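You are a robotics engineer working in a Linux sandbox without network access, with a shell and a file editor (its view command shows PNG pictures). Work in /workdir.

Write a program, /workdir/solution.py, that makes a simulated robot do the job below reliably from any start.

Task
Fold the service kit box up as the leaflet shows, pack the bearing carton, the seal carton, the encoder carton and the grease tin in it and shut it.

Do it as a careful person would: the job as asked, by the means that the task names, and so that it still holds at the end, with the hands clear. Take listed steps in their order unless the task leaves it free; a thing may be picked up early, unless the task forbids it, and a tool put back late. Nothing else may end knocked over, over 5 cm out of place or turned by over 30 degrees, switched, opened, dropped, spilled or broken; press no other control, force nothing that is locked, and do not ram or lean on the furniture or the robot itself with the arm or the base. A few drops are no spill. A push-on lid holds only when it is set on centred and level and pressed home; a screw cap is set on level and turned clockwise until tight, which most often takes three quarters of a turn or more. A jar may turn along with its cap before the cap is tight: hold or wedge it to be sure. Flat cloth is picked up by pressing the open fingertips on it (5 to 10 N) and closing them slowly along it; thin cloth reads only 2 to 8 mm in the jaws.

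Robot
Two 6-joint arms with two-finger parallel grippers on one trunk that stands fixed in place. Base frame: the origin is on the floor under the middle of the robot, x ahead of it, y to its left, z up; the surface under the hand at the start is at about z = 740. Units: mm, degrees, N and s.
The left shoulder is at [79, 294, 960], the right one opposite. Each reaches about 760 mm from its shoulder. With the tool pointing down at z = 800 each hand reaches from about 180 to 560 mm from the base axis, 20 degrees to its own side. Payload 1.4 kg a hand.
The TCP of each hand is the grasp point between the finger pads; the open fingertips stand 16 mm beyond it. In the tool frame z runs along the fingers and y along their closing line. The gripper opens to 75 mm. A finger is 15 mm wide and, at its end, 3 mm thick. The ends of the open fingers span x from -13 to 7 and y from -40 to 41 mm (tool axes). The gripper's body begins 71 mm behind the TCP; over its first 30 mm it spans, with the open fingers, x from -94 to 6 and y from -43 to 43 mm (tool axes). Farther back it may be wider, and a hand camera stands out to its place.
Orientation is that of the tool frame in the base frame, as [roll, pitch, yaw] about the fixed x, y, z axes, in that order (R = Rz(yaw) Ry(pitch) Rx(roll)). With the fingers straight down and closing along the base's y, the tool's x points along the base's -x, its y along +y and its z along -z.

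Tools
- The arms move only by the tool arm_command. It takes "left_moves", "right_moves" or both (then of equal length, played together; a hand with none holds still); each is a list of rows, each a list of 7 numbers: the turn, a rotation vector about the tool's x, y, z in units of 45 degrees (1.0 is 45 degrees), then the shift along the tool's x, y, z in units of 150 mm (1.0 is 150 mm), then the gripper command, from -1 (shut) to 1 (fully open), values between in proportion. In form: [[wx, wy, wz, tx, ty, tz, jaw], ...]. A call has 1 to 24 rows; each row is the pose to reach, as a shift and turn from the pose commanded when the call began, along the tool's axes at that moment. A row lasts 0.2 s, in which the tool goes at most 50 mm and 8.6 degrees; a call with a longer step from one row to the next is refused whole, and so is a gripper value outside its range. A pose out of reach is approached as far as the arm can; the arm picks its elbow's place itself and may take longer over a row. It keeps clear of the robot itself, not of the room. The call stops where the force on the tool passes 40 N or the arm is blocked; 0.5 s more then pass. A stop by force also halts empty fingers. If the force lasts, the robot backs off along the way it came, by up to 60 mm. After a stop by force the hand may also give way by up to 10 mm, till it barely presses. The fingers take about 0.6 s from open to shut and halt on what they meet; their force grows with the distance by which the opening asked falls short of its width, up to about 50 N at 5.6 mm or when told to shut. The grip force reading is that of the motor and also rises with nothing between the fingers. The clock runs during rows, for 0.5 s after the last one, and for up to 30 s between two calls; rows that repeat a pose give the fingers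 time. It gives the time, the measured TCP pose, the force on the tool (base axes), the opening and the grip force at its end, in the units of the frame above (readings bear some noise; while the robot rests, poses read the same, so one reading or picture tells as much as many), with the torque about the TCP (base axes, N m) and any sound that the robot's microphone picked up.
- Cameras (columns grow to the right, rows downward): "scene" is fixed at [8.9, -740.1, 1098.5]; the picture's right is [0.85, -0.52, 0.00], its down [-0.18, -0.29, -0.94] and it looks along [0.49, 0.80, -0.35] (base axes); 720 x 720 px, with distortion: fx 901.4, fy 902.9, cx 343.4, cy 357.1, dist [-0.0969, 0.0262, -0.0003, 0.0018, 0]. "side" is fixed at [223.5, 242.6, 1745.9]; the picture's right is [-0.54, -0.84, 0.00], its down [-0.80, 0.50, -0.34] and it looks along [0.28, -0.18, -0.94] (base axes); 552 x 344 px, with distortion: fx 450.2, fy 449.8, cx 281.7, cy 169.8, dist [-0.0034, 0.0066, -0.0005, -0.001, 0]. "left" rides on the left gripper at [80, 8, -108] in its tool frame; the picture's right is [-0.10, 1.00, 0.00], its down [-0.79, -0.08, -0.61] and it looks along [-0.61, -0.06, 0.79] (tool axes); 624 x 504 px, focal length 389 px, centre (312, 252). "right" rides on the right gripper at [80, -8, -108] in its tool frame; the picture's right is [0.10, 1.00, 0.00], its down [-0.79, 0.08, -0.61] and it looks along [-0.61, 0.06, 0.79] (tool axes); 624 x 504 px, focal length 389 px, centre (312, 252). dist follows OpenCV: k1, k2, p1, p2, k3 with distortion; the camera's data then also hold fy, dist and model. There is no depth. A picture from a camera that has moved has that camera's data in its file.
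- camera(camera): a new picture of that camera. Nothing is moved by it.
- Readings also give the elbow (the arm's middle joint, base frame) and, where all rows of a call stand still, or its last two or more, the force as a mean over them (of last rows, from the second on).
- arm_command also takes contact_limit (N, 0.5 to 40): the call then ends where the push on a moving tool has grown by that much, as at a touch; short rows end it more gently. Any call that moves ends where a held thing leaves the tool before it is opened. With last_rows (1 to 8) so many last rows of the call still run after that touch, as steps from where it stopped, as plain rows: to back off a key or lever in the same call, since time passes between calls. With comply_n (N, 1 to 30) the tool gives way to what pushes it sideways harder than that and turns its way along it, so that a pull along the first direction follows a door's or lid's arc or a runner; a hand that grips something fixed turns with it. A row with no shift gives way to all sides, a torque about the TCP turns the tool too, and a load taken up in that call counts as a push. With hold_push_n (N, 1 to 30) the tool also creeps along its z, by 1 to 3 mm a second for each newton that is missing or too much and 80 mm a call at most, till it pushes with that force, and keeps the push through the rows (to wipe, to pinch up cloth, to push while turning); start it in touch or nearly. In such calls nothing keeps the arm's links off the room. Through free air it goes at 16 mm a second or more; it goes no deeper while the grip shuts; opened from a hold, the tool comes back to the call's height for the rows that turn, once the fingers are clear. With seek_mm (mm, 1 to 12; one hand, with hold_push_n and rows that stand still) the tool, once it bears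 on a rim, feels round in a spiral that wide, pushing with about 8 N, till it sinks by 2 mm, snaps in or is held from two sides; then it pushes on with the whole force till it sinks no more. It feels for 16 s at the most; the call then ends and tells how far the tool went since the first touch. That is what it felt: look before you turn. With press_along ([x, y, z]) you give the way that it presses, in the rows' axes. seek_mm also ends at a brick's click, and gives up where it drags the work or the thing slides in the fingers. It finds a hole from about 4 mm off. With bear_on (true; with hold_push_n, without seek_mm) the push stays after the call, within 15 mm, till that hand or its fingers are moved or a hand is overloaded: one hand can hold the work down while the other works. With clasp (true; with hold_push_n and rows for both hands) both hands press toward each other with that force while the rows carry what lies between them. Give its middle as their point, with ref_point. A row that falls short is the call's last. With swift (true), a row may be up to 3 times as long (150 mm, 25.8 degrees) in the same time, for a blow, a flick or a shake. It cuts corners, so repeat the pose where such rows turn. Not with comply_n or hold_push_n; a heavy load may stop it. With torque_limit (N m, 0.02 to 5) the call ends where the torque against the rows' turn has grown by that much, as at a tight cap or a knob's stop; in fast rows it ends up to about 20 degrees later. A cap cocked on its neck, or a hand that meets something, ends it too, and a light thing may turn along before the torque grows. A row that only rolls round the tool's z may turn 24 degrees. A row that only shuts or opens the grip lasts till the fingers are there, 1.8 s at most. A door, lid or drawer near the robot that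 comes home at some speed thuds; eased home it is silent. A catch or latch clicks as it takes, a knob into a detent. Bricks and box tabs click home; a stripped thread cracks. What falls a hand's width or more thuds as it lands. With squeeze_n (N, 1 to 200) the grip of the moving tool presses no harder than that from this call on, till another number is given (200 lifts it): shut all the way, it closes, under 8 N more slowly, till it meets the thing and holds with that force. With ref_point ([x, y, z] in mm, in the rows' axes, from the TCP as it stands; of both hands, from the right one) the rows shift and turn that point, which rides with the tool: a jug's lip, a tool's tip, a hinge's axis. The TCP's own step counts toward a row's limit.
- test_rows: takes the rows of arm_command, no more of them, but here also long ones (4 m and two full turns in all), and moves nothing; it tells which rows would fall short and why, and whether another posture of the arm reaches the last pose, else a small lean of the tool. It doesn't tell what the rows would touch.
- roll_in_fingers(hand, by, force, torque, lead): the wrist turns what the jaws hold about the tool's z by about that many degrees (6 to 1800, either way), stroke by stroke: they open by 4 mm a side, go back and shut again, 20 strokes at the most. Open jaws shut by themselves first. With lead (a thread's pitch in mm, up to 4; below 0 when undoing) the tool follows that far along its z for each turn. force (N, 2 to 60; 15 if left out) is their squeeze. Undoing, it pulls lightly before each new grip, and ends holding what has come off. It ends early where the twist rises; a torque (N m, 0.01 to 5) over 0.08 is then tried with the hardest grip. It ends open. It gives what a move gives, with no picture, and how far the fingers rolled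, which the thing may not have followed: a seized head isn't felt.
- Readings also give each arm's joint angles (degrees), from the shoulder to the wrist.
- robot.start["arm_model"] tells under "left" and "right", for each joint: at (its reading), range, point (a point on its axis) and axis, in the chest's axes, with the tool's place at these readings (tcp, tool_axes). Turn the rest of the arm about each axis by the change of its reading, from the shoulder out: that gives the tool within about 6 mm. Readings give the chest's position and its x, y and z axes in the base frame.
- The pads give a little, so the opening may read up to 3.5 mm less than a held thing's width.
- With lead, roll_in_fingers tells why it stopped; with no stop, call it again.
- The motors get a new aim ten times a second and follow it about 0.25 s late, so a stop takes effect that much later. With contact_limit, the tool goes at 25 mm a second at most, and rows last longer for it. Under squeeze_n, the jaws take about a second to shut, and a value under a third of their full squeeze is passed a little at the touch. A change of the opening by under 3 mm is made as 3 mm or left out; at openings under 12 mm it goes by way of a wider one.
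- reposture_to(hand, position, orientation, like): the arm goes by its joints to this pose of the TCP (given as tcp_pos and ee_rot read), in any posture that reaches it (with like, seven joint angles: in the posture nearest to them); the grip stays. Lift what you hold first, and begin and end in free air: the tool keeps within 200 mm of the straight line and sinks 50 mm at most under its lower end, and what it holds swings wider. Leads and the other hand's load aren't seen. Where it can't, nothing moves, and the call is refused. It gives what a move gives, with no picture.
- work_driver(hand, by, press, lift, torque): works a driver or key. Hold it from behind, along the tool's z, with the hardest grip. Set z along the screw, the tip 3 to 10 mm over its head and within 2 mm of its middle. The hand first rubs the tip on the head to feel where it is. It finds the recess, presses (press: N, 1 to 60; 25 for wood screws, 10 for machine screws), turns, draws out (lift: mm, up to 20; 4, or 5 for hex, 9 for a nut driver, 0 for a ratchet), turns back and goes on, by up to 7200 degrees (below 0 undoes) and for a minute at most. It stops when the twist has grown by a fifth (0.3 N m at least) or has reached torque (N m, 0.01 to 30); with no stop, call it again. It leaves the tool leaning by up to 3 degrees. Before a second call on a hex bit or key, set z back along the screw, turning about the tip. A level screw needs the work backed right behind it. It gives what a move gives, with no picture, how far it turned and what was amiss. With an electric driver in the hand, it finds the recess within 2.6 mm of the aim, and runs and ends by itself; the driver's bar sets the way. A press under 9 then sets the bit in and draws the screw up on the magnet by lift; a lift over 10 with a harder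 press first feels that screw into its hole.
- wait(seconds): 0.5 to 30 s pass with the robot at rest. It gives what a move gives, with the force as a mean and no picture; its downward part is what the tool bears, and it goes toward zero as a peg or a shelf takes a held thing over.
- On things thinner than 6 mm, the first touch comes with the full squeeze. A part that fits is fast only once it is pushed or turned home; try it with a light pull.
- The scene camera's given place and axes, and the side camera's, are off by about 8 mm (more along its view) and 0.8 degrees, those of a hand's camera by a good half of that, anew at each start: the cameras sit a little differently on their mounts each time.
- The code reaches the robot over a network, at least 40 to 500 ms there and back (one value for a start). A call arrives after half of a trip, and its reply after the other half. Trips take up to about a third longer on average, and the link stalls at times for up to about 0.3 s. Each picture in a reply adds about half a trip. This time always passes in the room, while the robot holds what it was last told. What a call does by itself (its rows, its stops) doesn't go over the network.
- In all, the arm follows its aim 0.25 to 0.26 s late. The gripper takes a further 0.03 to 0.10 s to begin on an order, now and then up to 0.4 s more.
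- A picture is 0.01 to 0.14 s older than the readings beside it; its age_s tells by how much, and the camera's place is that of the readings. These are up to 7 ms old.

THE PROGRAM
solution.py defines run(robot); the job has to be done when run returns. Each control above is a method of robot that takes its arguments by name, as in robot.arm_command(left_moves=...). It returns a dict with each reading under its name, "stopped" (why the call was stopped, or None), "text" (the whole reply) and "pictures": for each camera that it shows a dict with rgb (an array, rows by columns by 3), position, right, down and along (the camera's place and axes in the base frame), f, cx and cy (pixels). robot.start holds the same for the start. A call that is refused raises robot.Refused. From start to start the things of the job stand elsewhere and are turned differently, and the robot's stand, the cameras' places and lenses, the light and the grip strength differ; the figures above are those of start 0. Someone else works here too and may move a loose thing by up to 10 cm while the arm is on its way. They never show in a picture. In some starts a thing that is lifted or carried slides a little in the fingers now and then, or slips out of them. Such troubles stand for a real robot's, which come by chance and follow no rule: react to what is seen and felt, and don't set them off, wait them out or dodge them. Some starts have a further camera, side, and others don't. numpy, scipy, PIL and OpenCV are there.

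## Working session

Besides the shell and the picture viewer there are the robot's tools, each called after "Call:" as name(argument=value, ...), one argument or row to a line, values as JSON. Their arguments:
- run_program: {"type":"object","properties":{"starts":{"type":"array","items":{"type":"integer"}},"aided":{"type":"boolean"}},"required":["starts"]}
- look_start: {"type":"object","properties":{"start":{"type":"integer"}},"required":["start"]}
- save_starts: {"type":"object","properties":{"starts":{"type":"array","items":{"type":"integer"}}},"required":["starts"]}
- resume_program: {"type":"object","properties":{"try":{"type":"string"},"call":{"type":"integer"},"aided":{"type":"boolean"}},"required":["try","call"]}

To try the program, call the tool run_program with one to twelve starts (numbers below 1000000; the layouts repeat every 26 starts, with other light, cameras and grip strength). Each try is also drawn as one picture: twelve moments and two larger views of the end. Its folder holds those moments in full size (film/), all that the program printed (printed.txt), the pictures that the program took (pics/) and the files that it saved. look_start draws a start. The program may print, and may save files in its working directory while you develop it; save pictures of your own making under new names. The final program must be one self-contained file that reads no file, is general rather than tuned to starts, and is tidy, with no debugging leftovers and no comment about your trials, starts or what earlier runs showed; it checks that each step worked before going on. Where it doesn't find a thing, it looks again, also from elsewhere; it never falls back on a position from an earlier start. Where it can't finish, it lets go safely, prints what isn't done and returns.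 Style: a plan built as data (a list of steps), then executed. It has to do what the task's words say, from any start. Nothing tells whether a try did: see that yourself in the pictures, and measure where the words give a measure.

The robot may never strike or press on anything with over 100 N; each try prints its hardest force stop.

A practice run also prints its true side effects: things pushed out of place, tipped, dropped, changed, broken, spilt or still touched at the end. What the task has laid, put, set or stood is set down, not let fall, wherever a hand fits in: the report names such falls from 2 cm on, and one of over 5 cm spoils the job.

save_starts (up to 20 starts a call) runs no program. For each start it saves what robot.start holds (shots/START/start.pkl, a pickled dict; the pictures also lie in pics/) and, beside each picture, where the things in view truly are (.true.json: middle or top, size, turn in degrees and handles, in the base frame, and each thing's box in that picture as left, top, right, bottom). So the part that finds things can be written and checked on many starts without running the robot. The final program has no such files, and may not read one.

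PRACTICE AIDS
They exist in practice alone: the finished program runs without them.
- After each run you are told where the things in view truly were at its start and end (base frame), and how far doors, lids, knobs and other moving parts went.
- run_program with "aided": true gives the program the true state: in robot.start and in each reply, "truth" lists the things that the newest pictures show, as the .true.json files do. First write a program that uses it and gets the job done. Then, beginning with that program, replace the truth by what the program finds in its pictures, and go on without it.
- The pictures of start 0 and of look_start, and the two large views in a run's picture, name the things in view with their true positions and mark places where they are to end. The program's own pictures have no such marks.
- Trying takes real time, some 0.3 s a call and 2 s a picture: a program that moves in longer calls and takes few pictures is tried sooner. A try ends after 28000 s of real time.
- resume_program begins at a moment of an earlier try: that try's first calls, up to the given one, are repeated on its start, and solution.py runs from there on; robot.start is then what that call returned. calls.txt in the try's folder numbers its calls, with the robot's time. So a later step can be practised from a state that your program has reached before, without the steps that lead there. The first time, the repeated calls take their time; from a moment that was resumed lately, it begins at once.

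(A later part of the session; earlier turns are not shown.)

```bash
cd /workdir; cat dev/p7_job.py
```

```text
# ----------------------------------------------------------------- the job

LEVEL = vec(1, 1, 0)
LOST = 0.25  # the misfit above which the box is searched for
# Where the left hand looks round from: its place, its camera's side, its lean and its roll. The right hand mirrors it.
SURVEY = (((390, 150, 990), 180, 20, 0), ((330, 280, 990), 235, 15, 0), ((330, 240, 900), 120, 5, -15), ((400, 130, 880), 190, 12, -25))


class Job:
    """The robot, what it believes about the room, and the moves that all steps share."""

    def __init__(self, robot):
        self.body = Body(robot)
        self.arms = self.body.arms
        self.belief = Belief(self.body)
        self.fixed = [name for name in robot.start["pictures"] if name not in HANDS]
        self.things, self.held, self.edge = {}, {}, 0.0

    @property
    def box(self):
        return self.belief.box

    def look(self, *cameras, folds=None, moved=2.0):
        """See where the box is, which may have moved a little, and how far the creases named in `folds` are folded.
        If the pictures speak against the result, the fixed cameras are asked too, and then the box is searched for."""
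        belief, folds = self.belief, folds or {}
        views = [belief.view(name) for name in dict.fromkeys(cameras + ("scene",) * bool(folds))]
        before = belief.x.copy(), belief.cov.copy()
        if belief.follow(views, folds, moved) < LOST:
            return views
        views += [belief.view(name) for name in self.fixed if name not in [view.name for view in views]]
        for searching in ([], [view for view in views if view.name in self.fixed], views):
            belief.x, belief.cov = before[0].copy(), before[1].copy()
            if searching:
                belief.search(searching, [self.box], 140, 40)
            if belief.follow(views, folds, 5) < LOST:
                return views
        belief.x, belief.cov = before
        belief.refresh(views)
        raise Trouble("the box does not look as it should")

    def lookouts(self, places):
        """Take the hands to such of the places as are free, one after another."""
        for (place, facing, lean, roll), (hand, s) in product(places, zip(HANDS, (1, -1))):
            goal = Goal(vec(*place) * (1, s, 1), tool_axes(s * facing, lean, s * roll), OPEN, np.zeros(3))
            if rank(self.body, [Way(hand, [goal])], self.blocks(), self.edge) and self.go(hand, self.arms[hand].joints_for(goal), OPEN):
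                yield hand

    def look_round(self):
        """Pictures from the survey's places."""
        for hand in self.lookouts(SURVEY):
            view = self.belief.view(hand)
            self.belief.fit(view, (40, 24, 16, 10, 6, 4, 3))
            self.belief.refresh([view])
            yield view

    def review(self, creases):
        """After trouble: see with all cameras where the box lies and what became of the creases in work."""
        self.look(*self.fixed, *self.lookouts(SURVEY[:1]), folds=creases, moved=8)

    def survey(self):
        """Find the blank, learn from it how far the arms and cameras are off, and find what else is on the table."""
        belief = self.belief
        views = [belief.view(name, picture) for name, picture in self.body.robot.start["pictures"].items()]
        belief.search(views, [Box(vec(430, 0), yaw) for yaw in (0, 180)], 260, 88)
        views += self.look_round()
        belief.refresh(views)
        self.edge = table_edge(views)
        self.things["leaflet"] = find_leaflet(views, self.edge)
        for name in SIZES:
            self.spot(name, views)
        return views

    def spot(self, name, views, near=WORK_MIDDLE, span=640):
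        """Note where pictures show a thing. False if they don't."""
        thing = find_thing(views, name, near, span, TABLE)
        if thing and self.box.holds(thing.centre):
            thing = find_thing(views, name, thing.centre, 12, TABLE + CARD)
        if thing:
            self.things[name] = thing
        return bool(thing)

    def find(self, name):
        """Find a thing anew: from where the cameras are, and else from the survey's places."""
        if not self.spot(name, [self.belief.view(camera) for camera in (*self.fixed, *HANDS)]):
            if not any(self.spot(name, [view]) for view in self.look_round()):
                raise Trouble("it is not found")

    def blocks(self, without=(), box=None):
        things = [block for name, block in self.things.items() if name not in without]
        return panel_blocks(box or self.box, without) + things

    def plan(self, ways, box, without=()):
        ways = rank(self.body, ways, self.blocks(without, box), self.edge)
        if not ways:
            raise Trouble("it is out of reach")
        return ways

    def go(self, hand, end, jaw):
        """The jaws close before the way, or open after it."""
        arm, held = self.arms[hand], self.held.get(hand)
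        blocks, narrow = [replace(b, half=b.half + 22 * bool(held)) for b in self.blocks([held])], min(jaw, arm.jaw)
        way = route(self.body, hand, end, arm.width if held else narrow, blocks)
        if way is None:
            return False
        stops = [(inverse(hand, *arm.commanded), narrow)] * int(narrow < arm.jaw) + [(q, narrow) for q in way]
        if not self.body.play({hand: stops + [(end, jaw)] * int(narrow < jaw)}, carrying=bool(held)):
            raise Trouble(f"the {hand} arm was stopped on its way")
        arm.settle()
        return True

    def rest(self, hand):
        arm = self.arms[hand]
        if np.abs(inverse(hand, *arm.commanded) - REST[hand]).max() > 1:
            if not self.go(hand, REST[hand], arm.jaw if self.held.get(hand) else OPEN):
                raise Trouble(f"the {hand} arm has no clear way back")

    def travel(self, hand, goal):
        """Through free air to a goal."""
        end = self.arms[hand].joints_for(goal)
        if not self.go(hand, end, goal.jaw):
            self.rest(hand)
            if not self.go(hand, end, goal.jaw):
                raise Trouble(f"the {hand} arm has no clear way there")
        self.arms[hand].goal = goal

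    def make_room(self, way):
        """Take the other arm back if it stands near where this one is to work."""
        idle = self.arms[other(way.hand)]
        if ball_gaps(way.balls, balls(idle.name, idle.q, idle.jaw)).min() < 70:
            self.rest(idle.name)

    def approach(self, way):
        """Go to where a way begins, and see whether the box still lies as it did."""
        before = self.box
        self.travel(way.hand, way.goals[0])
        self.look(way.hand)
        if before.distance(self.box) > 25:
            raise Trouble("the box is not where it was")

    def move(self, hand, *goals, **options):
        self.follow({hand: goals}, **options)

    def follow(self, paths, **options):
        if not self.body.follow(paths, **options):
            raise Trouble(self.body.reply["stopped"] or "a pose was out of reach")

    def land(self, hand, touching, pressing):
        """Come down gently on something hard."""
        self.move(hand, touching.shifted(6 * EZ), step=15)
        self.move(hand, touching, touching.toward(pressing, 0.4), step=5)
        self.move(hand, pressing, step=12)

    def miss(self, hand, goal):
        return goal.point - self.arms[hand].at(goal.offset)

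    def aim(self, hand, goal, within=1.2):
        """Go to a goal and take out what the joints' friction leaves. Returns that correction."""
        arm, told = self.arms[hand], goal
        self.move(hand, goal, step=20)
        for _ in range(2):
            miss = self.miss(hand, goal)
            if np.linalg.norm(miss) < within:
                break
            told = told.shifted(0.8 * miss, axes=turned_by(0.6 * turn_of(goal.axes @ arm.pose()[1].T)) @ told.axes)
            self.move(hand, told)
        return told.point - goal.point

    def track(self, goals, shifts, gain=0.6, **options):
        """Go to one goal a hand. `shifts` gathers what the hands named in it fall short by."""
        self.follow({h: [g.shifted(shifts.get(h, 0))] for h, g in goals.items()}, **options)
        for h in shifts.keys() & goals.keys():
            shift = shifts[h] + gain * self.miss(h, goals[h])
            shifts[h] = shift * 25 / max(np.linalg.norm(shift), 25)

    def let_go(self):
        """Set down what is held, ease off, open and take both hands back."""
        for hand, arm in self.arms.items():
            arm.commanded = (arm.read_tcp, arm.read_axes)
            arm.settle()
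            if self.held.pop(hand, None) and arm.width > 20:
                self.body.move(hand, arm.goal.shifted((TABLE - arm.at()[2]) * EZ), step=10, contact_limit=12)
            eased, rise = replace(arm.goal, jaw=min(arm.width + 24, OPEN)), np.clip(TABLE + 150 - arm.at()[2], 0, 90)
            back = eased.shifted(-0.5 * rise * eased.axes[:, 2])
            self.body.move(hand, eased, eased, back, back.shifted(0.6 * rise * EZ))
        for hand in HANDS + HANDS:
            self.go(hand, REST[hand], OPEN)


@dataclass
class Step:
    """A line of the plan. It offers ways for a working hand and for a helping one, does its work by the
    best of them, and is done when its panel stays folded by `least` degrees. It aims at `angle`."""
    name: str
    angle: float = 0.0
    least: float = 0.0
    comfort = 4.5  # the cost of its ways above which a better place for the box is sought

    def __str__(self):
        return f"{type(self).__name__.lower()} {self.name}"

    def done(self, job):
        return job.box.angles[self.name] > self.least

    def outcome(self, box):
        return box.folded({self.name: max(self.angle, box.angles[self.name])})

    def touched(self):
        return family(self.name)

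    def creases(self):
        """The creases that it bends, and the angles between which they may come to rest."""
        return {self.name: (-5, 110)}

    def prepare(self, job):
        pass

    def helpers(self, job, box):
        return []

    def mismatch(self, worker, helper):
        return 0.0

    def choose(self, job, box):
        workers, helpers = job.plan(self.workers(job, box), box, self.touched()), self.helpers(job, box)
        if not helpers:
            return workers[:1]
        return best_pair(workers[:30], self.rank_helpers(job, helpers, box), self.mismatch)

    def rank_helpers(self, job, ways, box):
        return job.plan(ways, box)


class Crease:
    """A place on a crease, and the hand's stance over it: jaws across the crease."""

    def __init__(self, box, name, along, camera=1, lean=0.0):
        panel = PANELS[name]
        r, t = box.frames()[panel.parent]
        self.name, self.stance, self.camera, self.lean = name, (along, camera, lean), camera, lean
        self.point = r @ (panel.pivot + along * np.abs(panel.axis)) + t
        self.axis, self.up = r @ panel.axis, r[:, 2]
        self.out = np.cross(self.up, self.axis)
        self.upright = np.column_stack([camera * self.axis, -camera * self.out, -self.up]) @ rot(EY, -lean)

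    def on(self, box):
        return Crease(box, self.name, *self.stance)

    def ray(self, angle):
        return self.out * cosd(angle) + self.up * sind(angle)

    def axes(self, roll):
        """The hand's body rolls toward the inside of the fold."""
        return rot(self.axis, roll) @ self.upright

    def inner_tip(self, width):
        return tip_point(self.lean, self.camera * width / 2)

    def outer_tip(self, width):
        return tip_point(self.lean, -self.camera * width / 2)


def stances(box, name, places, leans=(-25, -10, 0, 15, 30, 42)):
    for along, camera, lean in product(places, (1, -1), leans):
        crease = Crease(box, name, along, camera, lean)
        for hand in HANDS:
            yield hand, crease, 0.4 * abs(lean - 10) / 30


def crease_moment(name, angle):
    """N mm that it takes to fold a crease this far."""
    length = np.ptp(PANELS[name].outline @ PANELS[name].axis)
    stiffness = 0.025 if name == "top" else 0.04 if PANELS[name].axis[0] else 0.092
    return length * min(stiffness * min(angle, 0.38 * angle + 10.5), 2.0)


SPRING_BACK = 0.65  # the share of a fold beyond its elastic part that stays


def overfold(rest):
    """How far a crease has to go for it to spring back to `rest`."""
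    return rest / SPRING_BACK + 17


# ----------------------------------------------------------- holding the box

def tip_point(lean, across=0.0):
    """The corner of the fingertips that touches first."""
    return vec(np.interp(lean, (-5, 5), (-5, 6)), across, TIP)


def pin_ways(box, spots, push=np.zeros(3)):
    """Ways to press the open fingertips on card that lies flat. A spot is u, v and the force."""
    ways = []
    for facing, lean in product(range(0, 360, 24), (-20, 0, 18, 32, 43)):
        axes = tool_axes(box.yaw + facing, lean)
        for (u, v, weight), hand in product(spots, HANDS):
            down = Goal(box.at(u, v), axes, OPEN, tip_point(lean), -weight * EZ)
            ways.append(Way(hand, [down.slack().shifted(75 * EZ), bracing(down, push), down], abs(lean - 10) / 100, (u, v)))
    return ways


def pin(job, way):
    job.approach(way)
    down = replace(way.goals[-1], point=job.box.at(*way.detail))
    job.move(way.hand, down.slack().shifted(8 * EZ), down.slack(), down, step=20)
    miss = job.miss(way.hand, down)
    if abs(miss[2]) > 12:
        raise Trouble("the holding hand did not land on the card")
    return down.shifted(-miss * LEVEL)


def unpin(job, hand, down):
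    job.move(hand, down.slack(), down.slack().shifted(75 * EZ), step=40)


def bracing(down, force):
    """The holding hand's goal while the other one pushes on the box with `force`."""
    return replace(down, force=down.force - 0.7 * force * LEVEL)


def braced(job, hand, path, shift, down, **options):
    """One hand works while the other one holds against it. Returns how far the first falls short."""
    job.follow({hand: [g.shifted(shift) for g in path], other(hand): [bracing(down, g.force) for g in path]}, **options)
    return job.miss(hand, path[-1])


UPRIGHT = 12.0


def wall_grip(crease, box, jaw, beyond=0.0):
    """Fingers on both faces of a standing wall. They hold it up to `beyond` degrees nearer to upright."""
    crease, angle = crease.on(box), min(box.angles[crease.name] + beyond, 90)
    return Goal(crease.point + 24 * crease.ray(angle), crease.axes(angle - 90), jaw)


def drawn_back(goal, by):
    return goal.shifted(-by * goal.axes[:, 2], jaw=36)


def hold_ways(box, places):
    ways = []
    for name in places:
        for hand, crease, cost in stances(box, name, places[name]):
            grip = wall_grip(crease, box, 36, UPRIGHT)
            ways.append(Way(hand, [grip.shifted(60 * EZ), grip], cost, crease))
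    return ways


def hold(job, way):
    """Take the box by a wall. Returns the hand's goal."""
    job.approach(way)
    grip = wall_grip(way.detail, job.box, 36, UPRIGHT)
    grip = grip.shifted(job.aim(way.hand, grip.shifted(40 * EZ)))
    job.move(way.hand, grip, step=20)
    job.move(way.hand, replace(grip, jaw=0), hold=3, squeeze_n=35)
    return replace(grip, jaw=0)


def release(job, hand, grip):
    free = grip.slack(jaw=36)
    job.move(hand, grip.slack(), free, free, free.shifted(60 * EZ))
```

```bash
cd /workdir; cat dev/p7b_fold.py; cat dev/p7c_hem.py
```

```text
# ------------------------------------------------- the sides, wings and flap

STARTED = 30.0


def flap_of(name):
    """How far a panel's edge is from its crease, and the places along the crease where it can be worked."""
    return {"side": (WALL, (-55, -28, 0, 28, 55)), "wing": (43.8, (205, 228, 250)),
            "flap": (44.4, (-30, 0, 30)), "top": (57.6, (-14, 0, 14))}[name[:4]]


def over_foot(crease, foot, height, roll=0.0):
    return Goal(foot + height * crease.up, crease.axes(roll), OPEN, crease.inner_tip(OPEN))


@dataclass
class Pinch(Step):
    """The inner finger stands on the parent panel. The outer one is squeezed to the panel's
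    edge and takes it up as the hand rolls, by `roll` at the most."""
    roll: float = 40.0
    comfort = 2.2

    def path(self, crease, inside, begin, weight=24.0):
        length, foot, path = flap_of(crease.name)[0], crease.point - inside * crease.out + CARD / 2 * crease.up, []
        below = min(length * sind(begin), 16)
        for angle in np.arange(begin, 100, 5):
            span = crease.point + length * crease.ray(angle) - CARD / 2 * crease.ray(angle + 90) - foot
            width = math.sqrt(span @ span - below ** 2)
            roll = math.degrees(math.atan2(span @ crease.up, span @ crease.out) - math.atan2(below, width))
            lift = crease_moment(crease.name, angle - 0.7 * begin) / length * crease.ray(angle + 90)
            if roll < self.roll:
                path.append(Goal(foot, crease.axes(roll), 0, crease.inner_tip(width), -weight * crease.up, np.cross(span, lift) / 1000))
        return [replace(path[0], moment=np.cross(12 * crease.out, path[0].force) / 1000)] + path[1:]

    def workers(self, job, box):
        (length, places), ways = flap_of(self.name), []
        for hand, crease, cost in stances(box, self.name, places):
            path = [replace(g, jaw=length + 10) for g in self.path(crease, OPEN - length - 7, 10)]
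            ways.append(Way(hand, [over_foot(crease, path[0].point, h, -2.3) for h in (70, 0)] + path[:2] + path[-1:], cost, crease))
        return ways

    def act(self, job, way):
        hand, arm, length = way.hand, job.arms[way.hand], flap_of(self.name)[0]
        job.approach(way)
        for _ in range(5):
            if self.done(job):
                break
            begin, crease = max(job.box.angles[self.name], 0), way.detail.on(job.box)
            foot = self.path(crease, OPEN - length * cosd(begin) - 7, begin)[0].point
            shift = job.aim(hand, over_foot(crease, foot, 8 + length * sind(begin), -2.3)) * LEVEL
            stand = over_foot(crease, foot + shift, 0, -2.3)
            both = replace(stand, force=-13 * crease.up, moment=np.cross(25 * crease.out, -13 * crease.up) / 1000)
            job.land(hand, stand, both)
            job.move(hand, replace(both, jaw=0, offset=crease.inner_tip(OPEN - 10), force=both.force - 2 * crease.out), hold=2, squeeze_n=5)
            job.note("touch", hand, crease)
            if arm.width > length * cosd(begin) + 3:
                path = self.path(crease, arm.width - length * cosd(begin), begin)
                shift = (arm.at(crease.inner_tip(arm.width)) - path[0].point) * LEVEL
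                job.move(hand, path[0].shifted(shift), step=12)
                for part in (path[:1], path[1:4], path[4:7], path[7:]):
                    if part and not job.body.move(hand, *(g.shifted(shift) for g in part), turn=6, step=30, squeeze_n=18):
                        break
                    job.note("roll", hand, crease)
            foot = arm.at(crease.inner_tip(arm.width))
            job.move(hand, replace(over_foot(crease, foot, 0, 15), force=-5 * crease.up), *(over_foot(crease, foot, h) for h in (8, 70)))
            job.look(hand, folds={self.name: (begin - 5, 80)})


@dataclass
class Fold(Step):
    """The inner finger stands on the parent panel. The jaws close on a panel that has been started, first on its
    edge and then on its outer face, so that their opening sets its angle. It goes no farther than `limit`."""
    limit: float = 172.0
    comfort = 1.4

    @staticmethod
    def path(crease, inside, begin, end):
        length, foot, path = flap_of(crease.name)[0], crease.point - inside * crease.out + CARD / 2 * crease.up, []
        for angle in np.linspace(begin, end, 9):
            roll = np.interp(angle, (begin, max(begin + 35, 110), 150, 172), (0, 38, 38, 30))
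            line, face = crease.ray(roll), crease.ray(angle - 90)
            width = ((crease.point - foot) @ face + CARD / 2) / (line @ face) + 1.5 * sind(roll)
            if angle - roll < 90:
                width = (crease.point + length * crease.ray(angle) + CARD / 2 * face - foot) @ line
            width, (weight, pull) = min(width, OPEN), (20, 3) if angle < 115 else (16, 5)
            path.append(Goal(foot, crease.axes(roll), width - 1.5, crease.inner_tip(width), -weight * crease.up - pull * crease.out))
        return path

    def reach_in(self, angle):
        """How far inside the crease the inner finger can stand while the outer one clears the panel's edge."""
        return min(OPEN - 8 - flap_of(self.name)[0] * cosd(angle), 48)

    def workers(self, job, box):
        ways = []
        for hand, crease, cost in stances(box, self.name, flap_of(self.name)[1]):
            first, last = (self.path(crease, self.reach_in(begin), begin, min(self.limit, 150)) for begin in (35, 75))
            ways.append(Way(hand, [over_foot(crease, first[0].point, 70), first[0], first[5], first[-1], last[0], last[-1]], cost, crease))
        return ways

    def act(self, job, way):
        hand, arm, end = way.hand, job.arms[way.hand], min(overfold(self.angle), self.limit)
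        job.approach(way)
        for _ in range(4):
            begin, crease = job.box.angles[self.name], way.detail.on(job.box)
            if begin > self.angle - 4:
                break
            inside = self.reach_in(begin)
            until = end if inside > 42 else min(end, 135)
            foot = self.path(crease, inside, begin, until)[0].point
            shift = job.aim(hand, over_foot(crease, foot, flap_of(self.name)[0] * sind(begin) + 8)) * LEVEL
            stand = over_foot(crease, foot + shift, 0)
            job.land(hand, stand, replace(stand, force=-10 * crease.up))
            landed = arm.at(stand.offset)
            path = self.path(crease, (crease.point - landed) @ crease.out, begin, until)
            path = [g.shifted(crease.axis * ((landed - g.point) @ crease.axis)) for g in path]
            job.note("stand", hand, crease)
            back = []
            for part in (path[:1], path[1:3], path[3:5], path[5:7], path[7:]):
                if not job.body.move(hand, *part, step=20, turn=4, squeeze_n=30):
                    break
                job.note("at w%.1f" % part[-1].jaw, hand, crease)
                back = [replace(part[0], force=0.75 * part[0].force)] + back[:2]
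            foot = path[0].point
            job.move(hand, *back, replace(over_foot(crease, foot, 0), force=-4 * crease.up),
                     *(over_foot(crease, foot + 6 * crease.out, height) for height in (10, 75)))
            job.look(hand, folds={self.name: (begin - 5, 110)})
            if until == self.limit and self.done(job):
                break
            if until == end:
                end = min(end + 0.8 * (self.angle - job.box.angles[self.name]) / SPRING_BACK, self.limit)


# ----------------------------------------------------------------- the ears

class Twist(Step):
    """Pinch an ear and twist it in, while the other hand holds the box down."""

    def goal(self, box, grip, angle, jaw):
        """The fingers come down along the crease and lie on both faces of the ear."""
        camera, lean = grip
        crease = Crease(box, self.name, 119 * np.sign(PANELS[self.name].outline[0, 0]))
        down, ray = -np.sign(crease.axis[2]) * crease.axis, crease.ray(angle)
        axes = np.column_stack([camera * ray, camera * np.cross(down, ray), down]) @ rot(EY, -lean)
        return Goal(crease.point + 40 * ray, axes, jaw)

    def creases(self):
        return {self.name: (-10, 115), PANELS[self.name].parent: (55, 95)}

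    def tilted(self, box, tilt):
        side = PANELS[self.name].parent
        return box.folded({side: box.angles[side] + tilt})

    def workers(self, job, box):
        ways = []
        for ahead, tilt, camera, lean in product((0, 25), (0, 8, 16), (1, -1), (-30, -15, 0, 15, 30)):
            begin = box.angles[self.name] + ahead
            turns = (begin, 45 + ahead), (max(begin, 45), 3), (self.angle, 26), (110, 3), (overfold(self.angle), 3)
            goals = [self.goal(self.tilted(box, tilt), (camera, lean), *turn) for turn in turns]
            goals = [goals[0].shifted(65 * EZ), *goals, goals[2].shifted(65 * EZ)]
            ways += [Way(hand, goals, ahead / 60 + tilt / 30 + abs(lean) / 60, ((camera, lean), tilt, ahead)) for hand in HANDS]
        return ways

    def helpers(self, job, box):
        return pin_ways(box, [(u, -np.sign(PANELS[self.name].pivot[1]) * v, 14) for u in (-45, 0, 45) for v in (30, 110, 160)])

    def mismatch(self, worker, helper):
        return np.linalg.norm(helper.goals[-1].point - worker.goals[3].point) / 300

    def act(self, job, worker, helper):
        hand, (grip, tilt, ahead), end = worker.hand, worker.detail, overfold(self.angle)
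        down = pin(job, helper)
        job.approach(worker)
        for _ in range(3):
            box = job.box
            if box.angles[self.name] > self.angle - 8:
                break
            ahead *= box.angles[self.name] < 45
            begin = box.angles[self.name] + ahead
            at = lambda angle, jaw: self.goal(self.tilted(box, tilt), grip, angle, jaw)
            loose = lambda angle, jaw: replace(at(angle, jaw), point=self.goal(box, grip, angle, jaw).point)
            astride = loose(begin, 45 + ahead)
            shift = job.aim(hand, astride.shifted(34 * EZ))
            job.move(hand, astride.shifted(shift), step=15)
            job.move(hand, astride.shifted(shift, jaw=0), hold=3, squeeze_n=30)
            job.note("  pinched", job.arms[hand].width)
            job.move(hand, *[at(angle, 0) for angle in np.linspace(begin, end, int(end - begin) // 8 + 1)], turn=8.4, hold=12)
            job.note("  twisted", job.arms[hand].width, job.arms[hand].load.round(), job.spy.angles())
            eased = self.angle + 18
            job.move(hand, *[at(angle, 0) for angle in np.linspace(end, eased, 7)], turn=8.4)
            job.move(hand, at(eased, 26), at(eased, 26), loose(self.angle, 26), loose(self.angle, 26).shifted(65 * EZ))
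            job.look(hand, folds=self.creases())
            end += min(0.8 * (self.angle - job.box.angles[self.name]) / SPRING_BACK, 8)
        unpin(job, helper.hand, down)


# ----------------------------------------------------- the rolled front wall
# Its state is the front wall's angle and the curl: the sum of the two creases of its top.
# The first of these is the softer one and bends first.

FRONT_PANELS = ("front", "top", "inner", "side+", "side-", "front ear+", "front ear-")


def curled(box, wall, curl):
    top = min(0.83 * curl, 88)
    return box.folded({"front": wall, "top": top, "inner": curl - top})


class FrontStep(Step):
    """The helping hand holds the floor down behind the working one."""

    def helpers(self, job, box):
        spots = [(u, v, np.clip(800 / (HALF_V - v) + 4, 12, 25)) for u, v in product((-45, -15, 15, 45), (-5, 20, 45))]
        return pin_ways(box, spots, 14 * box.axes[:, 1])

    def creases(self):
        return {"front": (0, 95), "top": (15, 90), "inner": (0, 105)}

    def mismatch(self, worker, helper):
        return (helper.detail[1] / 45) ** 2 + ((helper.detail[0] - worker.detail.stance[0]) / 50) ** 2


class Hoist(FrontStep):
    """Take the inner wall by its faces, curl it over, and draw the front wall up by it."""

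    @staticmethod
    def path(box, crease):
        def goal(wall, curl):
            point = curled(box, wall, curl).on("inner", crease.stance[0], -ROLL_V - 30)
            return Goal(point, crease.axes(np.clip(wall + curl - 90, -58, 18)), 0)

        first = box.angles["front"], box.angles["top"] + box.angles["inner"]
        return [goal(*shape) for shape in (first, (10, 60), (8, 80), (5, 108), (25, 90), (45, 66), (62, 50), (45, 47), (30, 46))]

    def done(self, job):
        angles = job.box.angles
        return angles["front"] > self.least and angles["top"] + angles["inner"] > 33

    def outcome(self, box):
        return curled(box, self.angle, 46)

    def workers(self, job, box):
        ways = []
        for hand, crease, cost in stances(box, "front", (-15, 0, 15), (-20, -8, 8, 20, 32)):
            path = self.path(box, crease)
            goals = [drawn_back(path[0], 60), drawn_back(path[0], 0), path[3], path[6], drawn_back(path[-1], 45)]
            ways.append(Way(hand, goals, cost, crease))
        return ways

    def act(self, job, worker, helper):
        hand, down = worker.hand, pin(job, helper)
        job.approach(worker)
        path = self.path(job.box, worker.detail.on(job.box))
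        shift = job.aim(hand, drawn_back(path[0], 35))
        job.move(hand, drawn_back(path[0], 0).shifted(shift), step=20)
        job.move(hand, path[0].shifted(shift), hold=3, squeeze_n=40)
        for part in (path[1:4], path[3:4], path[4:7], path[6:7]):
            shift = shift + 0.8 * np.clip(braced(job, hand, part, shift, down), -20, 20)
            job.note("", hand, worker.detail)
        job.move(hand, *path[7:], *(drawn_back(path[-1], by) for by in (0, 0, 45)))
        job.look(hand, folds={"front": (0, 50), "top": (20, 60)})
        unpin(job, helper.hand, down)


class Roll(FrontStep):
    """Stand the front wall up, roll its inner wall in over the ears, and press the tabs home."""
    LEAN = -25.0
    # The hand's roll, the outer fingertip's height, the opening, and how hard the hand pushes inward and down.
    CLOSING = ((-66, 36, 66, 8, 2), (-54, 31, 61, 6, 3), (-43, 30, 57, 3, 4), (-30, 29, 51, 1, 6), (-16, 28, 45, 1, 7),
               (-4, 27, 37, 3, 7), (0, 24, 28, 5, 6), (0, 22, 18, 6, 5))
    # The opening, the squeeze that brings the tabs over their slots, and the press on the wall's top.
    LATCHING = ((0, 50, 0), (0, 13, 12), (0, 13, 22), (0, 13, 28), (0, 13, 33), (15, 13, 28), (15, 13, 33),
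                (24, 13, 26), (0, 50, 14), (0, 13, 22), (0, 13, 33), (15, 13, 28), (15, 13, 33))

    @staticmethod
    def raising(box, crease):
        """The outer fingertip stands the front wall up, while the inner one passes over the inner wall."""
        path, rest = [], np.clip(box.angles["front"], 22, 60)
        for wall in [*np.linspace(rest, 80, 8), 85]:
            normal, push = crease.ray(wall + 90), min(0.16 * (wall - rest), 0.06 * wall + 1.7)
            force = push * (normal - np.interp(wall, (45, 65), (0, 0.45)) * crease.ray(wall))
            path.append(Goal(crease.point + 45 * crease.ray(wall) - 1.5 * normal, crease.axes(-61 - wall / 12), OPEN, crease.outer_tip(OPEN), force))
        return [path[0].shifted(40 * crease.out)] + path

    def closing(self, crease):
        """The outer fingertip backs the front wall. The hand rolls about it and the jaws close,
        so that the inner fingertip bears on the inner wall's face and takes it round and down over the ears."""
        path = []
        for roll, high, width, inward, press in self.CLOSING:
            outer, axes = crease.point + high * EZ + CARD * crease.out, crease.axes(roll)
            span = axes @ (crease.inner_tip(width) - crease.outer_tip(width))
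            path.append(Goal(outer, axes, width, crease.outer_tip(width), -inward * crease.out - press * EZ, np.cross(span, -press * EZ) / 1000))
        return path

    def latching(self, box, crease, jaw, press=0.0):
        """The hand leans over till its body bears on the wall's top."""
        axes, tips, heel = Crease(box, "front", *crease.stance[:2], self.LEAN).axes(0), vec(-5, 0, TIP), vec(-94, 0, -71)
        lever = axes @ (heel - tips)
        return Goal(crease.point + (WALL + 3 - lever[2]) * EZ - 3.5 * crease.out, axes, jaw, tips,
                    -press * EZ - 4 * crease.out, np.cross(lever, -press * EZ) / 1000)

    def touched(self):
        return FRONT_PANELS

    def outcome(self, box):
        return box.folded({**dict.fromkeys(FRONT_PANELS, 90), "top": 80, "inner": 100})

    def done(self, job):
        return job.box.angles["front"] > 84 and job.box.angles["top"] + job.box.angles["inner"] > 165

    def workers(self, job, box):
        ways = []
        for camera, lean, hand in product((1, -1), (-20, -8, 8, 20, 32), HANDS):
            crease = Crease(box, "front", -40 * camera, camera, lean)
            up, close = self.raising(box, crease), self.closing(crease)
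            goals = [up[0].shifted(20 * EZ + 15 * crease.out), up[1], up[-1], close[0], close[4], close[-1],
                     self.latching(box, crease, 10, 30), wall_grip(crease, self.outcome(box), 40).shifted(60 * EZ)]
            ways.append(Way(hand, goals, abs(lean) / 60, crease))
        return ways

    def act(self, job, worker, helper):
        hand, arm, down = worker.hand, job.arms[worker.hand], pin(job, helper)
        job.approach(worker)
        box, crease = job.box, worker.detail.on(job.box)

        def check():
            tip = arm.at(crease.outer_tip(arm.width)) - crease.point
            if tip[2] > WALL - 2 or tip @ crease.out < -8:
                raise Trouble("the fingertip has slipped over the wall's top")

        start, *path = self.raising(box, crease)
        shift, turn = job.aim(hand, start), 0.0
        for goal in path:
            shift = shift + 0.6 * braced(job, hand, [goal], shift, down, step=12)
            job.note("", hand, crease)
        job.ck()
        job.body.sounds.clear()
        for goal in self.closing(crease):
            for _ in range(3):
                check()
                told = goal.shifted(shift, axes=rot(crease.axis, turn) @ goal.axes)
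                job.follow({hand: [told], helper.hand: [bracing(down, goal.force)]}, step=15, squeeze_n=35)
                miss, lag = job.miss(hand, goal), turn_of(goal.axes @ arm.pose()[1].T) @ crease.axis
                shift, turn = np.clip(shift + 0.5 * miss, -30, 30), np.clip(turn + 0.6 * lag, -14, 14)
                job.note("w%.0f" % goal.jaw, hand, crease)
                if np.radians(lag) * goal.jaw - miss[2] < 5:
                    break
        check()
        job.ck()
        leant = self.latching(box, crease, 18).shifted(5 * EZ)
        job.follow({hand: [goal.slack().shifted(shift * LEVEL / 2), leant], helper.hand: [down]}, step=15)
        shift = np.clip(job.miss(hand, leant), -8, 8) * LEVEL
        job.note("leant", hand, crease)
        for jaw, squeeze, press in self.LATCHING:
            if "click" not in job.body.sounds:
                job.body.move(hand, self.latching(box, crease, jaw, press).shifted(shift), step=15, hold=4 if squeeze > 20 else 1, squeeze_n=squeeze)
                job.note("w%d s%d p%d" % (jaw, squeeze, press), hand, crease)
        latched = "click" in job.body.sounds
        for name in FRONT_PANELS * latched:
            job.belief.assume([FOLD[name]], self.outcome(box).angles[name], 3.0)
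        free = self.latching(box, crease, 40).slack().shifted(shift)
        job.move(hand, replace(free, jaw=arm.jaw), free, free, worker.goals[-1])
        unpin(job, helper.hand, down)
        if latched:
            job.look(hand, "scene")
        else:
            job.review(self.creases())
```

```bash
cd /workdir; cat dev/p1_math.py dev/p1b_shape.py dev/p2_robot.py
```

```text
import math
import re
from contextlib import suppress
from dataclasses import dataclass, field, fields, replace
from itertools import product

import cv2
import numpy as np
from scipy.spatial.transform import Rotation

EX, EY, EZ = np.eye(3)
HANDS = ("left", "right")


# ---------------------------------------------------------------- geometry

def vec(*values):
    return np.array(values, float)


def unit(v):
    return np.asarray(v, float) / np.linalg.norm(v)


def sind(a):
    return np.sin(np.radians(a))


def cosd(a):
    return np.cos(np.radians(a))


def rot(axis, degrees):
    """Rotation matrix about a unit axis; an array of angles gives a stack."""
    x, y, z = axis
    k = np.array([[0, -z, y], [z, 0, -x], [-y, x, 0.0]])
    a = np.radians(degrees)[..., None, None]
    return np.eye(3) + np.sin(a) * k + (1 - np.cos(a)) * (k @ k)


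def turn_of(matrix):
    return np.degrees(Rotation.from_matrix(matrix).as_rotvec())


def turned_by(turn):
    return Rotation.from_rotvec(np.radians(turn)).as_matrix()


def wrap(degrees):
    return (degrees + 180.0) % 360.0 - 180.0


def heading(v):
    return math.degrees(math.atan2(v[1], v[0]))


def corners(*ranges):
    return np.array(list(product(*ranges)), float)


def apply(matrices, vectors):
    return np.einsum("...ij,...j->...i", matrices, vectors)


def tool_axes(facing, lean=0.0, roll=0.0):
    """Fingers down with the camera side toward the heading `facing`. The hand's body
    then leans toward the camera side by `lean`, and to the left of it by `roll`."""
    return rot(EZ, facing) @ rot(EX, -roll) @ rot(EY, lean) @ np.diag([1.0, -1.0, -1.0])


# -------------------------------------------------------------- kinematics

ARM_BASE = {"left": vec(60, 300, 960), "right": vec(60, -300, 960)}
SHOULDER_OFFSET, UPPER_ARM, WRIST_LINK = 20.0, 264.0, 74.0
FOREARM = vec(245, 0, 60)
WRIST_IN_TOOL = vec(-44, 0, -166.3)
TOOL_AT_REST = np.diag([-1.0, 1.0, -1.0])
JOINT_LOW = vec(-145, -88, 24, -88, -88, -118)
JOINT_HIGH = vec(145, 118, 175, 88, 88, 118)
JOINT_STIFFNESS = vec(80, 80, 80, 20, 10, 10)  # N m / rad


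def chain(hand, q):
    """Places and axes of the six joints, and the pose of the TCP."""
    q = np.asarray(q, float)
    r1 = rot(EZ, q[..., 0])
    r2 = r1 @ rot(EY, q[..., 1])
    r3 = r2 @ rot(EY, q[..., 2] - 90)
    r4 = r3 @ rot(EY, q[..., 3] - 90)
    r5 = r4 @ rot(EX, -q[..., 4])
    axes = r5 @ rot(EZ, -q[..., 5]) @ TOOL_AT_REST
    shoulder = ARM_BASE[hand] + SHOULDER_OFFSET * r1[..., 0]
    elbow = shoulder + UPPER_ARM * r2[..., 2]
    knuckle = elbow + r3 @ FOREARM
    wrist = knuckle - WRIST_LINK * r4[..., 2]
    places = np.stack([ARM_BASE[hand] + 0 * wrist, shoulder, elbow, knuckle, wrist, wrist], -2)
    pitch = r1[..., 1]
    spins = np.stack([r1[..., 2], pitch, pitch, pitch, -r4[..., 0], -r5[..., 2]], -2)
    return places, spins, wrist - axes @ WRIST_IN_TOOL, axes


def forward(hand, q):
    return chain(hand, q)[2:]


def inverse(hand, tcp, axes):
    """Joint angles for a pose. Beyond reach the elbow angle runs on below its range."""
    w = tcp + axes @ WRIST_IN_TOOL - ARM_BASE[hand]
    q1 = np.degrees(np.arctan2(w[..., 1], w[..., 0]))
    m = rot(EZ, -q1) @ axes @ TOOL_AT_REST
    q5 = np.degrees(np.arcsin(np.clip(m[..., 1, 2], -1, 1)))
    pitch = np.degrees(np.arctan2(m[..., 0, 2], m[..., 2, 2]))
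    q6 = np.degrees(np.arctan2(-m[..., 1, 0], m[..., 1, 1]))
    out = np.hypot(w[..., 0], w[..., 1]) - SHOULDER_OFFSET + WRIST_LINK * sind(pitch)
    up = w[..., 2] + WRIST_LINK * cosd(pitch)
    fore, span = np.linalg.norm(FOREARM), np.hypot(out, up)
    cos_bend = (span ** 2 - UPPER_ARM ** 2 - fore ** 2) / (2 * UPPER_ARM * fore)
    bend = np.degrees(np.arccos(np.clip(cos_bend, -1, 1)))
    q2 = np.degrees(np.arctan2(out, up) - np.arctan2(fore * sind(bend), UPPER_ARM + fore * cosd(bend)))
    q3 = bend + heading(FOREARM[::2])
    q4 = wrap(pitch + 180 - q2 - q3)
    return np.stack([q1, q2, q3 - np.maximum(span - UPPER_ARM - fore, 0) / 3, q4, q5, q6], -1)


def joint_room(q):
    """Degrees left to the nearest end of a joint's range."""
    return np.minimum(q - JOINT_LOW, JOINT_HIGH - q).min(-1)


def yielding(hand, q, point, force, moment):
    """How far the joints give under a load, and how far that takes the TCP."""
    places, spins, tcp, _ = chain(hand, q)
    turns = (apply(np.cross(spins, point[..., None, :] - places), force) / 1000 + apply(spins, moment)) / JOINT_STIFFNESS
    give = (np.cross(spins, tcp[..., None, :] - places) * turns[..., None]).sum(-2)
    return np.degrees(turns), np.linalg.norm(give, axis=-1)


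# ------------------------------------------------------ the robot's shape
# The arm is a string of balls. Finger and hand balls are given as x, (y,) z, radius in the tool frame.

TIP_BALLS = np.array([(1, 13, 2), (3, 3, 3), (-12, 4, 3), (2, -8, 4), (-22, -6, 4)], float)
FINGER_BALLS = np.array([(1, -19, 5), (-1, -31, 7), (-4, -46, 10), (-36, -18, 5), (-52, -30, 6),
                         (-70, -42, 7), (-87, -48, 8), (-22, -30, 7), (-30, -46, 10), (-55, -48, 9)], float)
HAND_BALLS = np.array([(x, y, -78, 14) for x in (-80, -56, -32, -8) for y in (-30, 0, 30)]
                      + [(-44, 0, z, 32) for z in (-112, -140, -168)]
                      + [(15, 0, -128, 10), (48, 0, -128, 10), (84, 0, -124, 22)], float)
JAW_BALLS = np.array([(x, s, z, r) for group in (TIP_BALLS, FINGER_BALLS) for x, z, r in group for s in (-1, 1)])
RADII = np.r_[JAW_BALLS[:, 3], HAND_BALLS[:, 3], [36] * 3, [30] * 2, [38], [31] * 6, [40] * 2, [35] * 6]
TIPS, FINGERS, HAND, UPPER = np.s_[:10], np.s_[10:30], np.s_[:51], np.s_[-8:]
BEYOND_TIPS, BEYOND_FINGERS, BELOW_ELBOW = np.s_[10:], np.s_[30:], np.s_[:54]
OUTERMOST = np.r_[2, 3, 14, 15, 22, 23, 30, 32, 33, 35, 36, 38, 39, 41:59]


def balls(hand, q, jaw):
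    places, spins, tcp, axes = chain(hand, q)
    shoulder, elbow, knuckle, wrist = (places[..., k, :] for k in (1, 2, 3, 4))
    out = -spins[..., 4, :]
    crank = elbow + rot(EZ, q[..., 0]) @ rot(EY, q[..., 1] + q[..., 2] - 90) @ vec(60, 0, 60)
    tool = np.broadcast_to(np.vstack([JAW_BALLS, HAND_BALLS])[:, :3], q.shape[:-1] + (48, 3)).copy()
    tool[..., :30, 1] *= np.asarray(jaw)[..., None] / 2 + JAW_BALLS[:, 3]
    arm = [wrist + d * out for d in (10, 42, 72)] + [wrist + 60 * out + s * (knuckle - wrist - 60 * out) for s in (0.35, 0.7)]
    arm += [knuckle + s * (crank - knuckle) for s in np.arange(7) / 7] + [crank]
    arm += [elbow + s * (shoulder - elbow) for s in np.arange(7) / 6]
    return np.concatenate([tool @ np.swapaxes(axes, -1, -2) + tcp[..., None, :], np.stack(arm, -2)], -2)


def ball_gaps(a, b, part_a=np.s_[:], part_b=np.s_[:]):
    """The narrowest gap between two strings of balls."""
    a, b = a[..., part_a, :].astype(np.float32), b[..., part_b, :].astype(np.float32)
    squares = (a * a).sum(-1)[..., None] + (b * b).sum(-1)[..., None, :] - 2 * a @ np.swapaxes(b, -1, -2)
    return (np.sqrt(np.maximum(squares, 0)) - (RADII[part_a, None] + RADII[part_b]).astype(np.float32)).min((-1, -2))


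def trunk_gap(points):
    """The gap to the space that the robot keeps free round its stand."""
    front = np.where(np.arange(len(RADII)) < len(JAW_BALLS), 176, 160)[BELOW_ELBOW]
    ahead, above = points[..., BELOW_ELBOW, 0] - front, points[..., BELOW_ELBOW, 2] - 920
    return (np.hypot(np.maximum(ahead, 0), np.maximum(above, 0)) - RADII[BELOW_ELBOW]).min(-1)


# ------------------------------------------------------------------ motion

OPEN, TIP = 75.0, 16.0
WORK_MIDDLE = vec(400, 0, 750)
MOST_GIVE = 102.0  # an arm that trails its command by much more counts as blocked


def true_pose(hand, q, error):
    """The TCP's pose, given the errors of the six readings and of the arm's mount."""
    tcp, axes = forward(hand, q + error[:6])
    tilt = turned_by(error[9:12])
    return (tcp - WORK_MIDDLE) @ tilt.T + WORK_MIDDLE + error[6:9], tilt @ axes


class Trouble(Exception):
    """A step did not go as planned."""


@dataclass
class Goal:
    """A point of the tool, where it is to be, and the force it is to exert there."""
    point: np.ndarray
    axes: np.ndarray
    jaw: float
    offset: np.ndarray = field(default_factory=lambda: vec(0, 0, TIP))
    force: np.ndarray = field(default_factory=lambda: np.zeros(3))
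    moment: np.ndarray = field(default_factory=lambda: np.zeros(3))

    @property
    def tcp(self):
        return self.point - apply(self.axes, self.offset)

    @classmethod
    def stack(cls, goals):
        return cls(*(np.array([getattr(g, f.name) for g in goals], float) for f in fields(cls)))

    def slack(self, **changes):
        return replace(self, force=0 * self.force, moment=0 * self.moment, **changes)

    def shifted(self, by, **changes):
        return replace(self, point=self.point + by, **changes)

    def toward(self, other, share):
        mix = lambda a, b: a + (b - a) * share
        offset = mix(self.offset, other.offset)
        axes = self.axes @ turned_by(turn_of(self.axes.T @ other.axes) * share)
        return Goal(mix(self.point, other.point), axes, mix(self.jaw, other.jaw), offset,
                    mix(self.force, other.force), mix(self.moment, other.moment))


class Arm:
    """One arm: what it was last told, what it reads, and how far the readings are off."""

    def __init__(self, name, reply):
        self.name = name
        self.error = np.zeros(12)
        self.read(reply)
        self.commanded = (self.read_tcp, self.read_axes)
        self.jaw = min(self.width, OPEN)
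        self.settle()

    def read(self, reply):
        get = lambda key: np.array(reply[f"{self.name}_{key}"], float)
        self.read_tcp = get("tcp_pos")
        self.read_axes = Rotation.from_euler("xyz", get("ee_rot"), degrees=True).as_matrix()
        self.q = inverse(self.name, self.read_tcp, self.read_axes)
        self.width, self.grip = float(get("grip_width")), float(get("finger_force"))
        self.load = get("ft_force")

    def pose(self):
        return true_pose(self.name, self.q, self.error)

    def at(self, offset=(0, 0, TIP)):
        tcp, axes = self.pose()
        return tcp + axes @ np.asarray(offset, float)

    def settle(self):
        """Take the commanded pose as the start of the next path."""
        tcp, axes = true_pose(self.name, inverse(self.name, *self.commanded), self.error)
        self.goal = Goal(tcp + TIP * axes[:, 2], axes, self.jaw)

    def demands(self, goal):
        """The joint readings at a goal, how much farther the joints are sent for its force, and the way that this asks of the TCP."""
        back = turned_by(-self.error[9:])
        tcp, point = ((p - WORK_MIDDLE - self.error[6:9]) @ back.T + WORK_MIDDLE for p in (goal.tcp, goal.point))
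        q = inverse(self.name, tcp, back @ goal.axes)
        turns, give = yielding(self.name, q, point, goal.force, goal.moment)
        return q - self.error[:6], turns * (MOST_GIVE / np.maximum(give, MOST_GIVE))[..., None], give

    def joints_for(self, goal):
        return sum(self.demands(goal)[:2])


class Body:
    """Both arms and the cameras."""

    def __init__(self, robot):
        self.robot = robot
        self.reply = robot.start
        self.arms = {h: Arm(h, robot.start) for h in HANDS}
        self.sounds = []

    def picture(self, camera):
        return self.robot.camera(camera=camera)["pictures"][camera]

    def stay(self, hand, reply):
        """Command the pose that a hand reads, so that its next rows begin from a known one."""
        with suppress(self.robot.Refused):
            self.robot.reposture_to(hand=hand, position=reply[f"{hand}_tcp_pos"], orientation=reply[f"{hand}_ee_rot"],
                                    like=reply[f"{hand}_joint angles"])

    def paced(self, stops, step, turn):
        """Rows through the stops, given as (joint angles, jaw) per hand, none of them too long."""
        rows = {h: [(inverse(h, *self.arms[h].commanded), self.arms[h].jaw)] for h in stops}
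        for k in range(max(map(len, stops.values()))):
            legs = {h: (rows[h][-1], s[min(k, len(s) - 1)]) for h, s in stops.items()}
            count = 1
            for h, ((a, _), (b, _)) in legs.items():
                tcp, axes = forward(h, np.clip(np.linspace(a, b, 21), JOINT_LOW, JOINT_HIGH))
                turns = turn_of(axes[:-1].transpose(0, 2, 1) @ axes[1:])
                count = max(count, math.ceil(20 * np.linalg.norm(np.diff(tcp, axis=0), axis=1).max() / step),
                            math.ceil(20 * np.linalg.norm(turns, axis=1).max() / turn))
            for h, ((a, jaw_a), (b, jaw_b)) in legs.items():
                rows[h] += zip(np.linspace(a, b, count + 1)[1:], np.linspace(jaw_a, jaw_b, count + 1)[1:])
        return {h: r[1:] for h, r in rows.items()}

    def play(self, stops, step=45.0, turn=8.0, carrying=False, **options):
        """Run the hands through their stops together. True if they got to the end."""
        while all(stops.values()):
            rows, moves, last = self.paced(stops, step, turn), {}, {}
            for h, r in rows.items():
                tcp0, axes0 = self.arms[h].commanded
                moves[f"{h}_moves"] = []
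                for q, jaw in r[:24]:
                    tcp, axes = forward(h, np.clip(q, JOINT_LOW, JOINT_HIGH))
                    row = [*turn_of(axes0.T @ axes) / 45, *axes0.T @ (tcp - tcp0) / 150,
                           np.clip(2 * jaw / OPEN - 1, -1, 1)]
                    moves[f"{h}_moves"].append([float(x) for x in row])
                    last[h] = (tcp, axes), jaw
            self.reply = reply = self.robot.arm_command(**moves, **options)
            self.sounds += re.findall(r"click|thud|crack", "".join(re.findall(r"heard:.*", reply["text"])))
            short = [h for h in rows if f"{h} hand out of reach" in reply["text"]]
            for h, arm in self.arms.items():
                arm.read(reply)
                if h in rows:
                    arm.commanded, arm.jaw = last[h]
                    if reply["stopped"] or h in short:
                        arm.commanded = (arm.read_tcp, arm.read_axes)
            for h in short * (not reply["stopped"]):
                self.stay(h, reply)
            slipped = re.search(r"row (\d+).*held thing left", reply["stopped"] or "")
            if short or reply["stopped"] and (carrying or not slipped):
                for h in rows:
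                    self.arms[h].settle()
                return False
            done = min(int(slipped[1]), len(r) - 1) if slipped else 24
            stops = {h: r[done:] for h, r in rows.items()}
        return True

    def follow(self, paths, step=30.0, turn=6.0, hold=0, **options):
        """Move the hands through their goals together, on straight lines."""
        stops = {h: [] for h in paths}
        for k in range(max(map(len, paths.values()))):
            legs = {h: (self.arms[h].goal, p[min(k, len(p) - 1)]) for h, p in paths.items()}
            count = 1
            for h, (a, b) in legs.items():
                (p0, r0), (p1, r1) = (forward(h, self.arms[h].joints_for(g)) for g in (a, b))
                count = max(count, math.ceil(np.linalg.norm(p1 - p0) / step),
                            math.ceil(np.linalg.norm(turn_of(r0.T @ r1)) / turn))
            for h, (a, b) in legs.items():
                goals = [a.toward(b, (i + 1) / count) for i in range(count)]
                stops[h] += [(self.arms[h].joints_for(g), g.jaw) for g in goals]
                self.arms[h].goal = b
        return self.play({h: s + s[-1:] * hold for h, s in stops.items()}, 48.0, 8.4, **options)

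    def move(self, hand, *goals, **options):
        return self.follow({hand: goals}, **options)
```

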